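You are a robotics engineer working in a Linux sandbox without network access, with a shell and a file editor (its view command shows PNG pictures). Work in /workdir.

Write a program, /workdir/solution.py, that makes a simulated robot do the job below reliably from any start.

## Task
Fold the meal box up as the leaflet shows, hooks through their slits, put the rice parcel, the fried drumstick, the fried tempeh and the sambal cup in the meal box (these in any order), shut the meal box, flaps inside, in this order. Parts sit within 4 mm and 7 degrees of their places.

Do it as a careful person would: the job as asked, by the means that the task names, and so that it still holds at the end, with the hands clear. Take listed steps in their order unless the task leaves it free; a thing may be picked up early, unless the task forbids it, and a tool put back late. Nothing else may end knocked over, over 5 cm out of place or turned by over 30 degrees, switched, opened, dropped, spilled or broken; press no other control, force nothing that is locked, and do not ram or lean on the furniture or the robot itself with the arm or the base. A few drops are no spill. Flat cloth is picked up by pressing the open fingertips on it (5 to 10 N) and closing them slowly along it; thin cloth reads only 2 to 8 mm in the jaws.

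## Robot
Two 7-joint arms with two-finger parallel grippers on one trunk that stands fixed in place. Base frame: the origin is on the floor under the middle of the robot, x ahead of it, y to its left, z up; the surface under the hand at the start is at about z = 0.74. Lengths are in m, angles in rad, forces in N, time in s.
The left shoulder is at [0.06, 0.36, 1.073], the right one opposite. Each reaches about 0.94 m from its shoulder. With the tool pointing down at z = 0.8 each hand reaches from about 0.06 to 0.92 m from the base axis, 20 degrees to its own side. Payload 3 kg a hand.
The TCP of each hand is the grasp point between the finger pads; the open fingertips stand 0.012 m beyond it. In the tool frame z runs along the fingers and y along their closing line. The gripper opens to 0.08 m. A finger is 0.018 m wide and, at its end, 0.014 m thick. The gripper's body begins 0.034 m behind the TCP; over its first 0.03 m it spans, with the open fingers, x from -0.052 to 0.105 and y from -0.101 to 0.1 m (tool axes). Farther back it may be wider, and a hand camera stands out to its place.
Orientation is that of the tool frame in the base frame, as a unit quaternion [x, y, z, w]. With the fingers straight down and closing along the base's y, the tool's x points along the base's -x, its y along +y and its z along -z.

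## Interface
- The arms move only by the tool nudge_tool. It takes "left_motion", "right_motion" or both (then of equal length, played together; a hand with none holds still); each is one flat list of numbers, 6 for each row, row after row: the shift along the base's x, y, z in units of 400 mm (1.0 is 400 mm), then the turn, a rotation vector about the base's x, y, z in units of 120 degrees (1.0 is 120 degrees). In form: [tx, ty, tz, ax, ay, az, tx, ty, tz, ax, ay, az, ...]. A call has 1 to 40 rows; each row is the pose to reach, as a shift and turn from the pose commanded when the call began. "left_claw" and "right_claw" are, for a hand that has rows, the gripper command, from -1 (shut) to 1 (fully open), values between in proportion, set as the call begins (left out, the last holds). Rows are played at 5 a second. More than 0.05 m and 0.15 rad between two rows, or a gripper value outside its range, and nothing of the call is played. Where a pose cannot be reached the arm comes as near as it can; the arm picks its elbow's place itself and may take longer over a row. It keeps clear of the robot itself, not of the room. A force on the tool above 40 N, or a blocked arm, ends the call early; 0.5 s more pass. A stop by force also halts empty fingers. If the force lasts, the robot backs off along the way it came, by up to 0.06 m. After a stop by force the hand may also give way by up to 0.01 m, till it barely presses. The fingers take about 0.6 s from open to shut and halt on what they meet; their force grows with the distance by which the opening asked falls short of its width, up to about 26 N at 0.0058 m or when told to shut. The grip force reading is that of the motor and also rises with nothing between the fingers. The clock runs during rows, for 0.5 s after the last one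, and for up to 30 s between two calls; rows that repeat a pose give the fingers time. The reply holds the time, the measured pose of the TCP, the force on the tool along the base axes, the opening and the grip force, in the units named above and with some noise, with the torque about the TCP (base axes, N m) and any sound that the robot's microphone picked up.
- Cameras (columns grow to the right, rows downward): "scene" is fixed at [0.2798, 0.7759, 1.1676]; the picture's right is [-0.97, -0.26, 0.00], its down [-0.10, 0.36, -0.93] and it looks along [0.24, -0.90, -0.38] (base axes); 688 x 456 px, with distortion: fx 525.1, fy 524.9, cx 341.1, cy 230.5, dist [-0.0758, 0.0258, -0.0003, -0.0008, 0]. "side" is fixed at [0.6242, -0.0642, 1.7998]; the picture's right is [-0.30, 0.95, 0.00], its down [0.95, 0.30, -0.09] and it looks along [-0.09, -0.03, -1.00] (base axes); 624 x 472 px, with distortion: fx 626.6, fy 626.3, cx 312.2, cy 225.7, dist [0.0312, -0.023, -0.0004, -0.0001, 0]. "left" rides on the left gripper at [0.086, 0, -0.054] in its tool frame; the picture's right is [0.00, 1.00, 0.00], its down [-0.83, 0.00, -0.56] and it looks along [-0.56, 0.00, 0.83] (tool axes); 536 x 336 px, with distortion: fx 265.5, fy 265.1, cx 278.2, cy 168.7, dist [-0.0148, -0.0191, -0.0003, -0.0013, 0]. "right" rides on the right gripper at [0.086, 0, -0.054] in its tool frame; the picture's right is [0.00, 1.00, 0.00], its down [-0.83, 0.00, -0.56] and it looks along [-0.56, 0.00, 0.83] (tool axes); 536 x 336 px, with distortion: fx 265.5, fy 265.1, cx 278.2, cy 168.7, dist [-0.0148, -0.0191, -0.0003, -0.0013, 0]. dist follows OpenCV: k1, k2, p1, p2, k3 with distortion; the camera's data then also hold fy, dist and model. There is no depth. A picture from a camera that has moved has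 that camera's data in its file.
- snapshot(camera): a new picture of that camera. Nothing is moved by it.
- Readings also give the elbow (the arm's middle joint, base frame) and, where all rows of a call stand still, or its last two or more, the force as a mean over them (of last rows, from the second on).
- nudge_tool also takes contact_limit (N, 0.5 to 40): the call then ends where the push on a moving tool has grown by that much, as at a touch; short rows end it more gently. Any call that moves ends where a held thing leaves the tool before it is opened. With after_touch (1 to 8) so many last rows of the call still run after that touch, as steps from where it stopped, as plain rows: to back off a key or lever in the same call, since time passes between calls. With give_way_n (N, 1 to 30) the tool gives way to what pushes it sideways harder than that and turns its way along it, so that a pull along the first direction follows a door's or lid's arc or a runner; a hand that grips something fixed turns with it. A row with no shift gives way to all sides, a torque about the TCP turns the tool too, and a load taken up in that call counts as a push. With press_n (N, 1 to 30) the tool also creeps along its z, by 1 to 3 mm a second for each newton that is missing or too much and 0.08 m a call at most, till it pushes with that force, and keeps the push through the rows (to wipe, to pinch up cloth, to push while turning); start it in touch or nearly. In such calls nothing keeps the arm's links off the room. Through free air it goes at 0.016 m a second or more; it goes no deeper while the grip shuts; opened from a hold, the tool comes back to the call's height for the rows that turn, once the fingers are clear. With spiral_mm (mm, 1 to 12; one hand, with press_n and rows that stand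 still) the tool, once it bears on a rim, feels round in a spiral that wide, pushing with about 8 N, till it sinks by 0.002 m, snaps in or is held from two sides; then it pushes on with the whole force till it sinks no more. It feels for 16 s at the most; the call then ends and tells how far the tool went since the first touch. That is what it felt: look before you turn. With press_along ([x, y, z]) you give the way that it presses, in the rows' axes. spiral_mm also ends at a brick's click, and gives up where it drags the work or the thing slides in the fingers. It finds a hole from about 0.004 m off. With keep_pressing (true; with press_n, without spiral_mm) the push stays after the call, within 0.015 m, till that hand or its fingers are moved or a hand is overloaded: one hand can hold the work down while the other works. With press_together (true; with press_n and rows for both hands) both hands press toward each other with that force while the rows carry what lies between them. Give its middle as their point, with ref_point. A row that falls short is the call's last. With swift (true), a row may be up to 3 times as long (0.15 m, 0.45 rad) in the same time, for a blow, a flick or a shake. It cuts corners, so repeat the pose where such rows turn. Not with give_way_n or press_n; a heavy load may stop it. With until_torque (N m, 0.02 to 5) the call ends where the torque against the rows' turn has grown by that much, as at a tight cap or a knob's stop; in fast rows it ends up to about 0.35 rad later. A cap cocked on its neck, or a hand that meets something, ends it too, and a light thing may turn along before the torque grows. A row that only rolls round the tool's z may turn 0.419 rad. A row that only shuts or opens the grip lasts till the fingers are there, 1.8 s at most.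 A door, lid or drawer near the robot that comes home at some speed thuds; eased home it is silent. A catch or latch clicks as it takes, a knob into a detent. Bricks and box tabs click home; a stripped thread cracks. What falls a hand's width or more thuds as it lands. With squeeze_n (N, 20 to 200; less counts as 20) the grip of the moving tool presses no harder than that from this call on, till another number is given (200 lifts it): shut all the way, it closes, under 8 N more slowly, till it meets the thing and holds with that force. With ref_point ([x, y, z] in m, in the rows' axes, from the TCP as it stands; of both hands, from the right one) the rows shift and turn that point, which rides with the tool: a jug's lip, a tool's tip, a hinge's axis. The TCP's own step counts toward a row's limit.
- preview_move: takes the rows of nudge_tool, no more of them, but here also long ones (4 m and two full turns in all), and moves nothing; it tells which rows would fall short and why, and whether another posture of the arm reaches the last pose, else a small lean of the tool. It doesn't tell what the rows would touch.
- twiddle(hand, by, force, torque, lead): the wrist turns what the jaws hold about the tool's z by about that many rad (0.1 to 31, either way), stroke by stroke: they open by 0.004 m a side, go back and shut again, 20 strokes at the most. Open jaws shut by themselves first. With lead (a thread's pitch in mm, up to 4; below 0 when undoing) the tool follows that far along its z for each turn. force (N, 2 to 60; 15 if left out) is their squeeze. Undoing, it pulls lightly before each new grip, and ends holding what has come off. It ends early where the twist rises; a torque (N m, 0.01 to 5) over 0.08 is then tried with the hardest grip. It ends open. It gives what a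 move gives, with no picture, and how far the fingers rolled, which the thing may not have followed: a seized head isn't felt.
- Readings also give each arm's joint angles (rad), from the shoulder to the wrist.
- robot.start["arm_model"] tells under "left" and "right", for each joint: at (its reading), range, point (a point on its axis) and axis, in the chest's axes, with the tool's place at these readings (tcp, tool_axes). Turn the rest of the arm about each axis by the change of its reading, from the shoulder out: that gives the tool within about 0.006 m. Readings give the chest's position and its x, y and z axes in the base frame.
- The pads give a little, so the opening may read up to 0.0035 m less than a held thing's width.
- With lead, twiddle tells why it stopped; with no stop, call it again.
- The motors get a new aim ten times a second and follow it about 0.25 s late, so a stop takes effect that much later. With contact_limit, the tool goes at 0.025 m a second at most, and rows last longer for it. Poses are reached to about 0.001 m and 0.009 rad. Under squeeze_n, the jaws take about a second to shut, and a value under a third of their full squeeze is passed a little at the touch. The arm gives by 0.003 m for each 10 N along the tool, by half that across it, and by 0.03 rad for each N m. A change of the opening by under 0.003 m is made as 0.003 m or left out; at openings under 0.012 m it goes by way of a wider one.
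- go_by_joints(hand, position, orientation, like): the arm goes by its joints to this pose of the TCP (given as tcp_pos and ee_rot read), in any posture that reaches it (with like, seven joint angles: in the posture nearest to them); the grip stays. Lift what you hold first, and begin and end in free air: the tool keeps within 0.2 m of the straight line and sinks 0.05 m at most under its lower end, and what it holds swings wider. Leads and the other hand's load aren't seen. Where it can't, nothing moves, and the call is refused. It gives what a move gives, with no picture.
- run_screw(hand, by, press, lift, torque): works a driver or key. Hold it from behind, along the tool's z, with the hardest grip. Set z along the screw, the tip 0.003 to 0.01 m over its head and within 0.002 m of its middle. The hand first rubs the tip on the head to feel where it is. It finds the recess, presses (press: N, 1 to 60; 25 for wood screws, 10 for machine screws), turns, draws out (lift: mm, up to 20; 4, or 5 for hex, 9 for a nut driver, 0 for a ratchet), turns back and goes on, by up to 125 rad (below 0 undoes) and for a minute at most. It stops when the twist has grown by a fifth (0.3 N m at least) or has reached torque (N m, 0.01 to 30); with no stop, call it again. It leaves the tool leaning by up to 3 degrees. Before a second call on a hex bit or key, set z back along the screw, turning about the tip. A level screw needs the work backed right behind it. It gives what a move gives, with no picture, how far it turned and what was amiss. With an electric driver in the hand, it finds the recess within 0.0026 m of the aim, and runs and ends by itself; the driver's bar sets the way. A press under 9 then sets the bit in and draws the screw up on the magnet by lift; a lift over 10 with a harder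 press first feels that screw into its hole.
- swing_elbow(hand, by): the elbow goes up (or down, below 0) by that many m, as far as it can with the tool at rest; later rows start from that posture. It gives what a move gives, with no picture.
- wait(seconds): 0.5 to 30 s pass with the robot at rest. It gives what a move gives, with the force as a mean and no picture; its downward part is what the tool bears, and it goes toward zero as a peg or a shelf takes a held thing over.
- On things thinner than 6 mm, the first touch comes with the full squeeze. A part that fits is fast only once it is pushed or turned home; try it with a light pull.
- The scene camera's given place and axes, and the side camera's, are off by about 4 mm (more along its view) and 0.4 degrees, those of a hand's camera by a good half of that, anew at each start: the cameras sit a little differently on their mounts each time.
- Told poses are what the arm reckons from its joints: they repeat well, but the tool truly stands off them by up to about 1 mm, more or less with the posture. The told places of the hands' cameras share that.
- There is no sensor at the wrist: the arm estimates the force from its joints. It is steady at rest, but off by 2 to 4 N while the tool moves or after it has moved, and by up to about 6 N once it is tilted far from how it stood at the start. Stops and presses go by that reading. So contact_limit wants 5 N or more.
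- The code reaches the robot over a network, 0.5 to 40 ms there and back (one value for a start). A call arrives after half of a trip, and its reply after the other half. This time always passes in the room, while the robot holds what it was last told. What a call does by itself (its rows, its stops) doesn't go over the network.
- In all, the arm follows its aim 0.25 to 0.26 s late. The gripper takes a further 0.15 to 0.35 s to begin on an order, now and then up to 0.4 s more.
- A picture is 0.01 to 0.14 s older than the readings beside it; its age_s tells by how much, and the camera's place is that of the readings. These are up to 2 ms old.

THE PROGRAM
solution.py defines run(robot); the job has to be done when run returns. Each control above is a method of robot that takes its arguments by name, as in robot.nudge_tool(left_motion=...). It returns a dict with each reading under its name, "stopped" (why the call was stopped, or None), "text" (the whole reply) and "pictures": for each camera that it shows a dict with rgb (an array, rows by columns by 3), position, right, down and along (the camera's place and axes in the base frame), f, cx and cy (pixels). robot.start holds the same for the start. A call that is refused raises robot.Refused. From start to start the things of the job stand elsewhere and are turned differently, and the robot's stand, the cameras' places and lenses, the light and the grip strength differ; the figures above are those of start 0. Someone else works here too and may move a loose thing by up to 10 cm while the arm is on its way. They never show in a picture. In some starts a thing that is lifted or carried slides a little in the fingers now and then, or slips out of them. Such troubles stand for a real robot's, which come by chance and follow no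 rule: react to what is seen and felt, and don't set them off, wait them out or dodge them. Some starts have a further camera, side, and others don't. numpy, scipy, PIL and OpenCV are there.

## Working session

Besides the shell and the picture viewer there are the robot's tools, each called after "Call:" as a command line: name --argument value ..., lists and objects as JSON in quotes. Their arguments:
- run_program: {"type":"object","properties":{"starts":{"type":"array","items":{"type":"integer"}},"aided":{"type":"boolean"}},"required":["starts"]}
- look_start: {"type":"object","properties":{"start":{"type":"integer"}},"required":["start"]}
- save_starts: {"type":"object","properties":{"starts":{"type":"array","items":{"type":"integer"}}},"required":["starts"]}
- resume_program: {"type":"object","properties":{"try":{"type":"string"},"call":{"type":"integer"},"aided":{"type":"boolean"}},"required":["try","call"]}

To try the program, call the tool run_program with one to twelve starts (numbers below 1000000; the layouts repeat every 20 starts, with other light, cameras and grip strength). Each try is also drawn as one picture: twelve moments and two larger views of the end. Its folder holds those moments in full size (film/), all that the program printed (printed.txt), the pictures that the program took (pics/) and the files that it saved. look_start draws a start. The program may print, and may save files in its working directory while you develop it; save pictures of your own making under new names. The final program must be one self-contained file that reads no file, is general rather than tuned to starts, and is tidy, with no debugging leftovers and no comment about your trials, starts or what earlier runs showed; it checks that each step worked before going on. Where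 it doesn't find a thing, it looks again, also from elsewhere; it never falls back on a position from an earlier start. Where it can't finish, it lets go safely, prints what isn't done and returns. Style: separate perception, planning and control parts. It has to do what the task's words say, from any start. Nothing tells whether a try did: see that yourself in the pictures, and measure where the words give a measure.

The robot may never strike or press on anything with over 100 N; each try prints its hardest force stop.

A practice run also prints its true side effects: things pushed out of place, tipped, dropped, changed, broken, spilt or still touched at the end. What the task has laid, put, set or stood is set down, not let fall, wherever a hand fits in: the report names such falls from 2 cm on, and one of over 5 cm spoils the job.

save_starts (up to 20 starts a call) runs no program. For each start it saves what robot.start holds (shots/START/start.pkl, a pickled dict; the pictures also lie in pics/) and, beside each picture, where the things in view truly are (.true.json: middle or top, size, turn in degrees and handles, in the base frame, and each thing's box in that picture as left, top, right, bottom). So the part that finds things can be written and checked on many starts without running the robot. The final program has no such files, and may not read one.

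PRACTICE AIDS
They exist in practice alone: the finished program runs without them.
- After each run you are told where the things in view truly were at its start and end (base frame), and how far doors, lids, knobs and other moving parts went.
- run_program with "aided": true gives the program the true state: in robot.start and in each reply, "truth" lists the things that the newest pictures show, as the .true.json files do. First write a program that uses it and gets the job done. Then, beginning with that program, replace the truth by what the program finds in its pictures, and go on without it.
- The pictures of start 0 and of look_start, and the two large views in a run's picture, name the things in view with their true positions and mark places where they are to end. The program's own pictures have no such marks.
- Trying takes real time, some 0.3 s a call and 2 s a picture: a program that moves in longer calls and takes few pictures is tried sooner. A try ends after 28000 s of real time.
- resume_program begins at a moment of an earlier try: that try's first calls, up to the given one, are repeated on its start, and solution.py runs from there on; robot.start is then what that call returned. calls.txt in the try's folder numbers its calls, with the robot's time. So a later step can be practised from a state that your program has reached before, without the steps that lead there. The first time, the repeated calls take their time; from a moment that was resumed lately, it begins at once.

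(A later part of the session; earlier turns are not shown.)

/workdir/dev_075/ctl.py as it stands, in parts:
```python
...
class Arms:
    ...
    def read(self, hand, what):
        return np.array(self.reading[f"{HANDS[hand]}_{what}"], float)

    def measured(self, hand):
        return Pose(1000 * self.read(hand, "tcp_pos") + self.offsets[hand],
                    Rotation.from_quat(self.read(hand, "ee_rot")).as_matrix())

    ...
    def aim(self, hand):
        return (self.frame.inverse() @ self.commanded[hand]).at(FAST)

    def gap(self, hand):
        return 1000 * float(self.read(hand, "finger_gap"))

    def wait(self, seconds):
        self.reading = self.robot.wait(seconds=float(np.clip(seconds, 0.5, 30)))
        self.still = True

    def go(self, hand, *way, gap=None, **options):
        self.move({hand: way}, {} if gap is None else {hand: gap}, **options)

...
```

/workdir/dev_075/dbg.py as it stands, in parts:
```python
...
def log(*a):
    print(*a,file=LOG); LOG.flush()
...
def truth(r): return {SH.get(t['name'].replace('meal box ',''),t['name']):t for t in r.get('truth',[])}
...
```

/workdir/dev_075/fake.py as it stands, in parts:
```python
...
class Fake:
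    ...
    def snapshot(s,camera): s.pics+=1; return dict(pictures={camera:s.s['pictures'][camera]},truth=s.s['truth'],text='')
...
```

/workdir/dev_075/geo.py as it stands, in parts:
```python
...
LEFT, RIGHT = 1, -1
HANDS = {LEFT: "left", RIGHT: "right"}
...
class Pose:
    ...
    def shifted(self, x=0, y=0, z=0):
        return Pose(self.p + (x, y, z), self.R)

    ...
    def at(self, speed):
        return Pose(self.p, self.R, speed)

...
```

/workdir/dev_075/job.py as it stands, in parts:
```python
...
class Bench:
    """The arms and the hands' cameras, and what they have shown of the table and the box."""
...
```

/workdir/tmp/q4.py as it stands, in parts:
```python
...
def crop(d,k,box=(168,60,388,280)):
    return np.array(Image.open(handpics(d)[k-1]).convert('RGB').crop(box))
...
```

View /workdir/runs/076_start299/film.png

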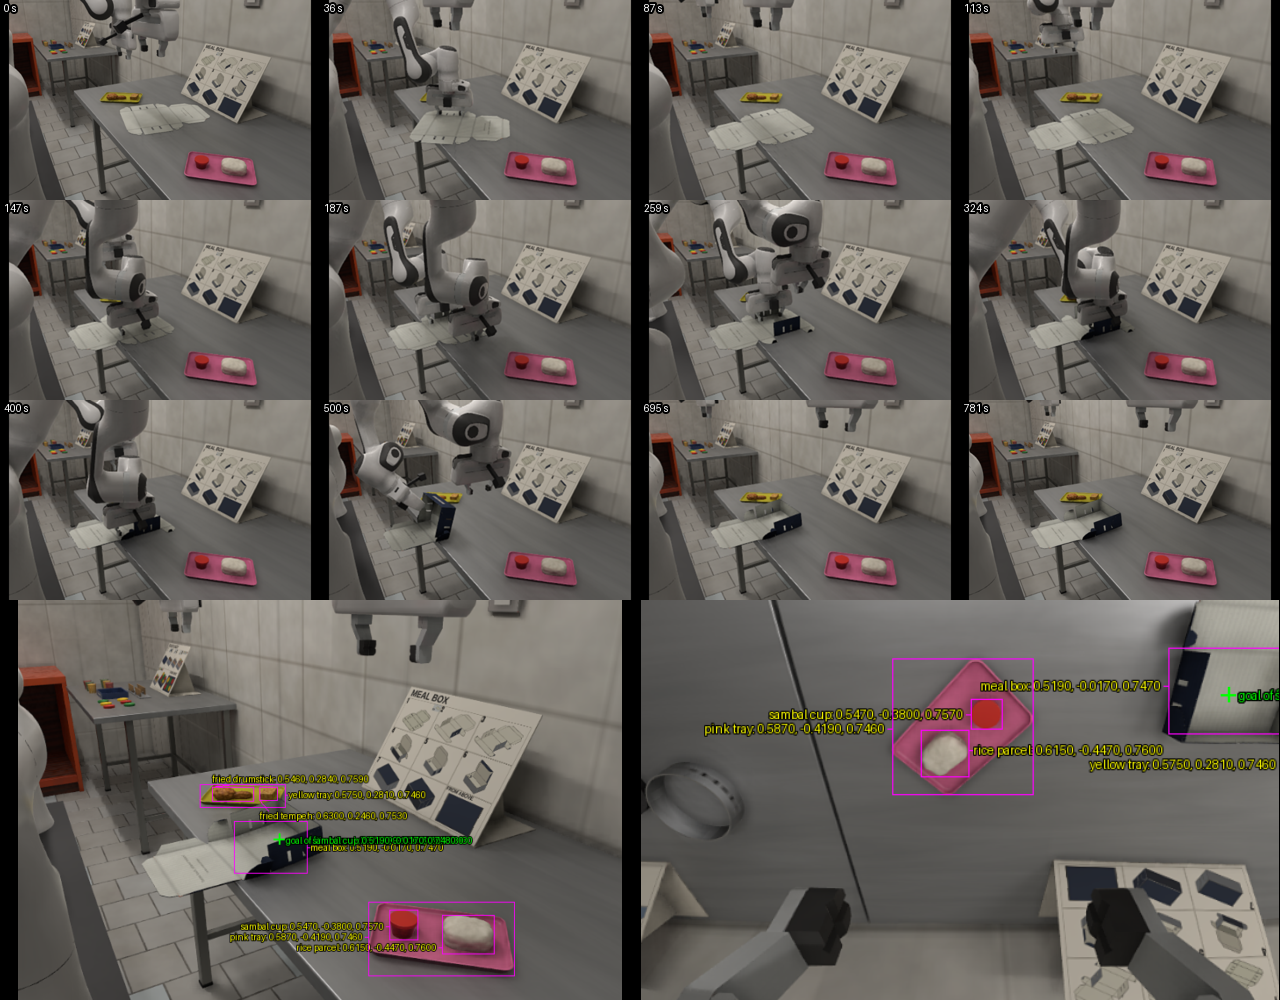

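```bash
cd /workdir; sed -n '/^def side_grip_pose/,/^def wrist_turn/p' dev/plan.py | head -50; grep -A14 "^pinched" runs/074_start279/log.txt | head -6 | cut -c1-170; grep -h "^tipped" runs/06[89]*/log.txt runs/074*/log.txt | sed -E 's/.*\| //; s/ (B[LR][HT]|F|L|R)[A-Z]*=[-0-9.]*//g; s/ +/ /g' | tr '\n' ';'; python3 - <<'E'
from PIL import Image
import numpy as np
d='/workdir/runs/076_start299/'
a=Image.open(d+'film/09_500s.png').convert('RGB'); print(a.size); w,h=a.size
ims=[a.crop((int(w*.2),int(h*.33),int(w*.55),int(h*.83))).resize((360,336))]+[Image.open(d+f'pics/{n}.png').convert('RGB').crop((130,30,430,310)).resize((360,336)) for n in('306_left','307_right')]
Image.fromarray(np.hstack(ims)).save('/workdir/tmp/q1.png')
E
```

```text
def side_grip_pose(side, y):
    """The jaws on a side wall of the upright box."""
    return Pose((88 * side, y, 59), hand_axes(-90))


def food_grip(food):
    """The hand in the food's frame, with the fingertips high enough to clear a tray's rim."""
    return Pose((0, GRIPS[food], 11 + TIP), hand_axes(-90))


def crowding(grip, box):
    """How many points of the box's edges the open hand would meet in coming down to a grip."""
    points = grip.inverse().apply(box.place(RIM[:, 0].astype(int), np.insert(RIM[:, 1:3], 2, 0, axis=1)))
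    return sum(np.sum(np.all(points < part.max(axis=0), axis=1) & np.all((points > part.min(axis=0))[:, :2], axis=1))
               for part in map(np.array, hand_blocks(80, whole=True)))


def plan_grip(hand, food, pose, box):
    """Of the ways to grip a food at pose, one clear of the box and easy on the wrist; skewed if out of its range."""
    grips = [pose @ flat_pose(0, 0, 0, yaw) @ food_grip(food) for yaw in range(0, 360, food.period)]
    grip = min(grips, key=lambda each: abs(wrist_turn(hand, each) - 30 * hand) + 20 * crowding(each, box))
    wrist = wrist_turn(hand, grip)
    return Pose(grip.p, turn("z", np.clip(wrist, -155, 155) - wrist) @ grip.R)


def righting_pose(hand, grip, pitch):
    """In the base frame: the hand at a grip, with its camera raised by pitch and its wrist away from the box."""
    return Pose(grip.p + (0, 0, 5), hand_axes(bearing(hand, grip.p) - 100 * hand, -pitch))


def footprint(food, pose):
    return [cv2.convexHull(np.float32(pose.apply(part)[:, :2]))[:, 0] for part in food.parts]


class Packing:
    """The room that the walls, the hooks and the other foods leave for one food in the box."""

    def __init__(self, food, packed):
        free = np.zeros((200, 200), np.uint8)
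        free[43:158, 13:188] = 1
        hooks = [rectangle(79 * side, 88 * side, 13 * end, 19 * end) for side in HANDS for end in ENDS]
        others = [part for other, pose in packed.items() if other is not food for part in footprint(other, pose)]
        for outline in hooks + others:
            cv2.fillConvexPoly(free, np.round(vec(*outline) + 100).astype(np.int32), 0)
        self.food, self.room = food, ndimage.distance_transform_edt(free) - ndimage.distance_transform_edt(1 - free)

    def gaps(self, points):
        return read_at(self.room, points[:, :2] + 100)

    def spot(self, held):
pinched 1.20 476.8 l[-0.3 -0.4 -0.6] F[2. 1. 4.] | [ 0. -1.  1.] 0 t0 
tipped 482.5 l[-0.6  0.1  0.3] F[ 3. -3.  4.] | [-1. 59. 59.] 0 t91 BW=90.5
   !! heard: click
pressed 487.0 r[-1.7 -0.9  0.1] F[-6.  1.  2.] l[ 0.9 -0.3  0.3] F[ 6. -2.  5.] | [ 1. 58. 59.] 0 t91 BLT=90.6
LOOK40 505.6 lr [508.1 -14.6] 93.5 a0.71 err[-0.6  0.9] -0.1 LID=-0/-0 BW=90/90 FRT=86/90 BLT=87/90 FLT=86/90
== 13 hook in the four corners 505.6
[-1. 58. 59.] -1 t91 BW=90.5;[ 2. 59. 59.] 0 t90 BW=90.4;[ 0. 59. 59.] 1 t91 BW=90.5;[-1. 58. 59.] 0 t91 BW=90.5;[-1. 59. 59.] 0 t91 BW=90.5;[-2. 61. 59.] -1 t91 BW=90.6;[ 2. 60. 60.] -0 t91 BW=90.5;[-1. 57. 59.] -0 t90 BW=90;[ 1. 60. 59.] -0 t91 BW=90.5;[-3. 59. 59.] 0 t91 BW=90.5;[ 0. 60. 59.] 0 t91 BW=90.5;[-0. 60. 59.] 0 t91 BW=90.5;[ 0. 60. 60.] -0 t90 BW=89.8;[ 0. 60. 59.] 0 t90 BW=90.3;[-1. 59. 60.] 0 t91 BW=90.6;[-2. 59. 60.] -1 t91 BW=90.5;[-1. 59. 59.] -0 t91 BW=90.5;[-1. 59. 60.] -0 t91 BW=90.5;[-1. 60. 59.] -0 t91 BW=90.5;[-1. 57. 59.] 0 t90 BW=90.4;[-3. 59. 60.] 0 t91 BW=89.7;[-1. 59. 59.] 0 t91 BW=90.4;[ 1. 60. 60.] 1 t91 BW=90.5;[-2. 75. 38.] -3 t59;[-1. 75. 37.] -3 t58;[-1. 75. 37.] -3 t58 ;[-2. 61. 59.] 0 t90 BW=89.8;[ 1. 60. 59.] 0 t91 BW=90.5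;[-0. 56. 59.] 1 t90 BW=90;[-0. 59. 60.] -0 t91 BW=90.5;[ 1. 59. 59.] 0 t91 BW=90.5;[-1. 59. 59.] 0 t91 BW=90.5;[ 2. 59. 59.] 0 t90 BW=90.4;[ 2. 58. 60.] -0 t91 BW=90.5;[-1. 59. 59.] 0 t91 BW=90.5;[ 0. 58. 59.] 1 t91 BW=90.5;[ 2. 59. 59.] -0 t91 BW=90.5;[-2. 60. 60.] -0 t91 BW=90.3;[-3. 58. 60.] 0 t91 BW=90.5;(640, 400)
```

View /workdir/tmp/q1.png

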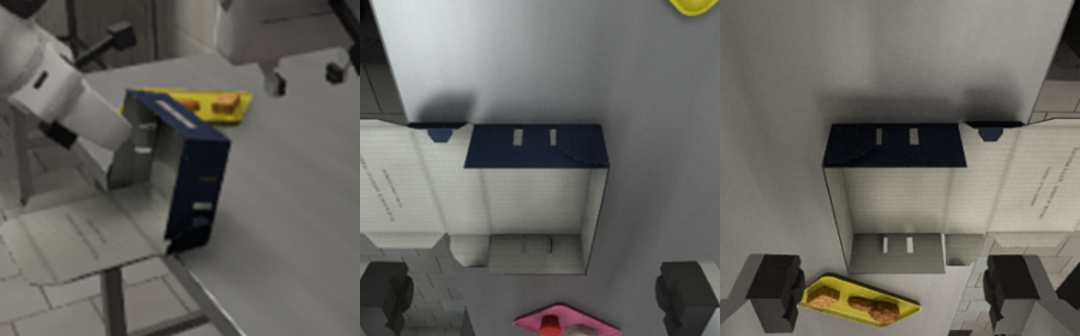

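```bash
cd /workdir; f=$(grep -l "^tipped.* t59" runs/06[89]*/log.txt runs/074*/log.txt); echo $f; grep -m1 -B2 -A19 "^tipped" $f | cut -c1-190; grep -A8 "^def tipping_pose\|^def tipped_tab_pose" dev/plan.py | grep -v "^$" | head -16; grep -h "^tipped" runs/05[3-9]*/log.txt runs/06[01]*/log.txt | sed -E 's/.* (t[0-9]+).*/\1/' | sort | uniq -c | tr '\n' ';'
```

```text
runs/069_start255/log.txt
== 13 hook in the four corners 449.9
pinched 1.40 458.6 l[-0.1  0.1 -0.2] F[ 1. -0. -2.] | [-0.  2.  2.] -1 t1 
tipped 464.3 l[-0.4  2.6  0.7] F[1. 3. 1.] | [-2. 75. 38.] -3 t59 RW=92.6
pressed 468.8 r[-1.3 -0.1  0.7] F[-3.  1.  1.] l[0.3 1.5 0.1] F[4. 4. 0.] | [ 0. 75. 37.] -3 t59 
tipped 471.6 l[-0.3  0.7  0.4] F[2. 4. 0.] | [-1. 75. 37.] -3 t58 RW=93.3
pressed 475.9 r[-0.6 -0.4  0.4] F[-3. -1.  0.] l[0.4 0.9 0.1] F[3. 3. 0.] | [ 0. 75. 36.] -3 t58 FRH=92.1
tipped 478.9 l[-0.4  0.9  0.5] F[0. 2. 1.] | [-1. 75. 37.] -3 t58 
pressed 483.1 r[-0.8 -0.3  0.4] F[-3. -1.  0.] l[0.5 0.8 0.3] F[3. 3. 0.] | [ 0. 75. 37.] -3 t58 
LOOK41 500.7 lr [ 529.6 -146.5] 93.7 a0.82 err[ 0.5 -0.6] -0.3 LID=-1/-2 BW=-1/-1 FRT=84/90 BLT=60/60 FLT=85/90
== 13 hook in the four corners 500.7
pinched 1.30 509.3 l[-0.1  0.6 -0.6] F[-1.  2. -1.] | [-0.  2.  2.] 0 t0 BW=-1.3 RW=90.5
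tipped 515.1 l[-0.4  2.   2.6] F[0. 2. 7.] | [-2. 61. 59.] 0 t90 BW=89.8 RW=89.8
   !! heard: click
pressed 519.1 r[-1.8 -0.5  0.3] F[-5. -0. -1.] l[1.1 1.2 2.3] F[3. 2. 5.] | [ 0. 61. 59.] -1 t90 BLT=90.6 RW=90.8
LOOK43 537.2 lr [ 535.8 -146.8] 93.2 a0.75 err[ 0.1 -0.8] -0.1 LID=-3/-1 BW=91/90 FRT=86/90 BLT=88/91 FLT=87/90
== 13 hook in the four corners RETRY 537.2
LOOK45 540.0 lr [ 535.8 -146.8] 93.2 a0.74 err[ 0.2 -0.8] -0.2 FRT=87/90 BLT=88/91 FLT=87/90
   !! heard: click
squeeze 0 546.8 l[ 0.3  0.6 -0.2] F[1. 1. 0.] r[0.1 0.1 0.1] F[-1. -0.  1.] | [-1. -1.  1.] -1 t0 BRT=88.1
squeeze 4 547.7 l[ 3.3 -0.6 -0.4] F[6. 1. 1.] r[-3.3 -0.6  0.7] F[-8. -0.  1.] | [-1. -1.  1.] -1 t0 BRT=90.7
off 549.1 | [-1. -0.  1.] -1 t0 
LOOK47 551.8 lr [ 537.3 -147.4] 92.2 a0.71 err[ 0.6 -1.3] 0.0 BRT=88/91 FRT=86/90 BLT=88/91 FLT=87/90
def tipping_pose(hand, angle):
    """The grip on a side wall with the box rolled about the crease of its back wall."""
    axes = hand_axes(-90, 45)
    return PANELS["wall", BACK].fold(-angle) @ Pose(vec(87.5 * hand, -4, 46) - axes @ (0, 0, TIP), axes)
def tipped_tab_pose(hand, deeper):
    """One of the open fingers on a back tab while the box lies on its back wall."""
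    return pushing((hand * (91 - deeper), 35, 30), outward(-hand), -22)
def upright_tab_pose(hand, end, deeper):
    """One of the fingers, 20 mm open, on a tab of the upright box, with the hand clear of the wing."""
    return pushing((hand * (91 - deeper), 19 * end, 42), outward(-hand), -31)
      1 t83;      1 t86;      2 t88;      1 t89;      4 t90;     38 t91;      1 t92;
```

```bash
cd /workdir; cat > dev/x17.py <<'E'
def run(robot):
    B=Bench(robot); A=B.arms; h=RIGHT if A.gap(RIGHT)<10 else LEFT
    def show(tag):
        A.wait(0.5); TR.update(truth(robot.snapshot(camera='scene'))); TR.update(truth(A.reading)); b=TR['box']
        log(tag,HANDS[h],A.measured(h).p,'gap',A.gap(h),A.read(h,'grasp_force'),'F',A.read(h,'contact_force'),'box',b['centre'],b['yaw'],b['tilt'],[(k,TR[k]['now'],TR[k]['centre']) for k in('BW','RW','LW') if k in TR])
    show('tipped')
    A.go(h,A.aim(h).shifted(z=-12).at(8),contact_limit=5); show('down')
    A.go(h,A.aim(h).shifted(z=-12).at(8),contact_limit=5); show('down')
E
python3 dev/mk.py x17.py
```

```text
(no output)
```

Call:
resume_program --try "076_start299" --call 278 --aided true

```text
start 299: the program ran to its end; ended at 507 s after 9 calls; force stops 0; side effects: meal box right is still touched; picture: runs/077_start299/film.png
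truly, at the start (base frame, m): meal box middle [0.587, 0.01, 0.741], turned -104.0 degrees; rice parcel middle [0.615, -0.447, 0.76], turned -138.0 degrees; meal box inside top [0.587, 0.01, 0.741], turned -104.0 degrees; fried drumstick middle [0.546, 0.284, 0.759], turned 61.0 degrees; fried tempeh middle [0.63, 0.246, 0.753], turned 47.0 degrees; sambal cup middle [0.547, -0.38, 0.757], turned -134.0 degrees; meal box front left hook middle [0.546, 0.16, 0.741], turned to 0.0 degrees (shut 90.0, open 0.0); meal box front left corner tab middle [0.53, 0.137, 0.741], turned to 0.0 degrees (shut 90.0, open 0.0); meal box left wall middle [0.615, 0.124, 0.741], turned to 0.0 degrees (shut 90.0, open 0.0); yellow tray middle [0.575, 0.281, 0.746], turned 53.0 degrees; meal box back left hook middle [0.694, 0.123, 0.741], turned to 0.0 degrees (shut 90.0, open 0.0); meal box front wall middle [0.503, 0.031, 0.741], turned to -0.0 degrees (shut 90.0, open 0.0); meal box back left corner tab middle [0.696, 0.095, 0.741], turned to 0.0 degrees (shut 90.0, open 0.0); meal box back wall middle [0.671, -0.011, 0.741], turned to -0.0 degrees (shut 90.0, open 0.0); meal box left lid wing middle [0.778, 0.061, 0.741], turned to 0.0 degrees (shut 90.0, open 0.0); meal box front right corner tab middle [0.478, -0.075, 0.741], turned to 0.0 degrees (shut 90.0, open 0.0)
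truly, at the end (base frame, m): meal box middle [0.455, -0.018, 0.799], turned 90.0 degrees; rice parcel middle [0.615, -0.447, 0.76], turned -138.0 degrees; meal box inside top [0.454, -0.018, 0.799], turned 90.0 degrees; fried drumstick middle [0.546, 0.284, 0.759], turned 61.0 degrees; fried tempeh middle [0.63, 0.246, 0.753], turned 47.0 degrees; sambal cup middle [0.547, -0.38, 0.757], turned -134.0 degrees; meal box right wall middle [0.426, 0.069, 0.799], turned to 91.4 degrees (shut 90.0, open 0.0); meal box front right hook middle [0.437, 0.067, 0.817], turned to 89.7 degrees (shut 90.0, open 0.0); meal box front right corner tab middle [0.428, 0.072, 0.838], turned to 90.4 degrees (shut 90.0, open 0.0); meal box back right hook middle [0.437, 0.087, 0.778], turned to 89.9 degrees (shut 90.0, open 0.0); meal box back right corner tab middle [0.428, 0.081, 0.757], turned to 60.5 degrees (shut 90.0, open 0.0); meal box right lid wing middle [0.341, 0.076, 0.747], turned to 34.1 degrees (shut 90.0, open 0.0); meal box front wall middle [0.426, -0.018, 0.857], turned to 90.3 degrees (shut 90.0, open 0.0); meal box back wall middle [0.426, -0.018, 0.741], turned to 90.3 degrees (shut 90.0, open 0.0); meal box lid middle [0.34, -0.018, 0.741], turned to 0.3 degrees (shut 90.0, open 0.0); meal box front left corner tab middle [0.427, -0.108, 0.838], turned to 90.5 degrees (shut 90.0, open 0.0)
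truly, parts that move: meal box front left hook turns from 90 (shut) to 0 (open) degrees: 0 at the start, -0.1 to 172 on the way, 89.8 at the end; meal box front left corner tab turns from 90 (shut) to 0 (open) degrees: 0 at the start, -0.2 to 90.7 on the way, 90.5 at the end; meal box left wall turns from 90 (shut) to 0 (open) degrees: 0 at the start, -0.1 to 168.4 on the way, 90.8 at the end; meal box back left hook turns from 90 (shut) to 0 (open) degrees: 0 at the start, -0.3 to 172 on the way, 90 at the end; meal box front wall turns from 90 (shut) to 0 (open) degrees: -0 at the start, -0 to 90.5 on the way, 90.3 at the end; meal box back left corner tab turns from 90 (shut) to 0 (open) degrees: 0 at the start, -0.2 to 123.4 on the way, 61 at the end; meal box back wall turns from 90 (shut) to 0 (open) degrees: -0 at the start, -0 to 90.3 on the way, 90.3 at the end; meal box left lid wing turns from 90 (shut) to 0 (open) degrees: 0 at the start, -1.3 to 75.7 on the way, 35.6 at the end
```

```bash
cd /workdir; cat runs/077*/log.txt | cut -c1-290
```

```text
tipped left [394.2  67.  821.7] gap 1.2 33.2 F [-15.4   2.2  33. ] box [0.449, -0.019, 0.796] 91.0 74 [('BW', 74.4, [0.404, -0.02, 0.741]), ('RW', 91.6, [0.419, 0.068, 0.804])]
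   !! stopped in row 6 (left hand): the force on the tool changed by as much as was asked; the commanded pose now lies on the row's line, as far along as th
down left [397.6  68.3 807.8] gap 0.9 33.2 F [-4.6 -1.4  5. ] box [0.455, -0.018, 0.799] 90.0 90 [('BW', 90.3, [0.427, -0.018, 0.741]), ('RW', 91.4, [0.426, 0.069, 0.799])]
   !! stopped in row 3 (left hand): the force on the tool changed by as much as was asked; the commanded pose now lies on the row's line, as far along as th
down left [397.3  68.3 807.8] gap 0.9 32.3 F [-3.9 -0.6  3.3] box [0.455, -0.018, 0.799] 90.0 90 [('BW', 90.3, [0.426, -0.018, 0.741]), ('RW', 91.4, [0.426, 0.069, 0.799])]
```

```bash
cd /workdir; ls runs | tail -20
```

```text
074_start278
074_start279
074_start283
074_start284
074_start290
074_start291
075_start290
076_start292
076_start293
076_start294
076_start295
076_start296
076_start297
076_start298
076_start299
076_start300
076_start301
076_start302
076_start303
077_start299
```

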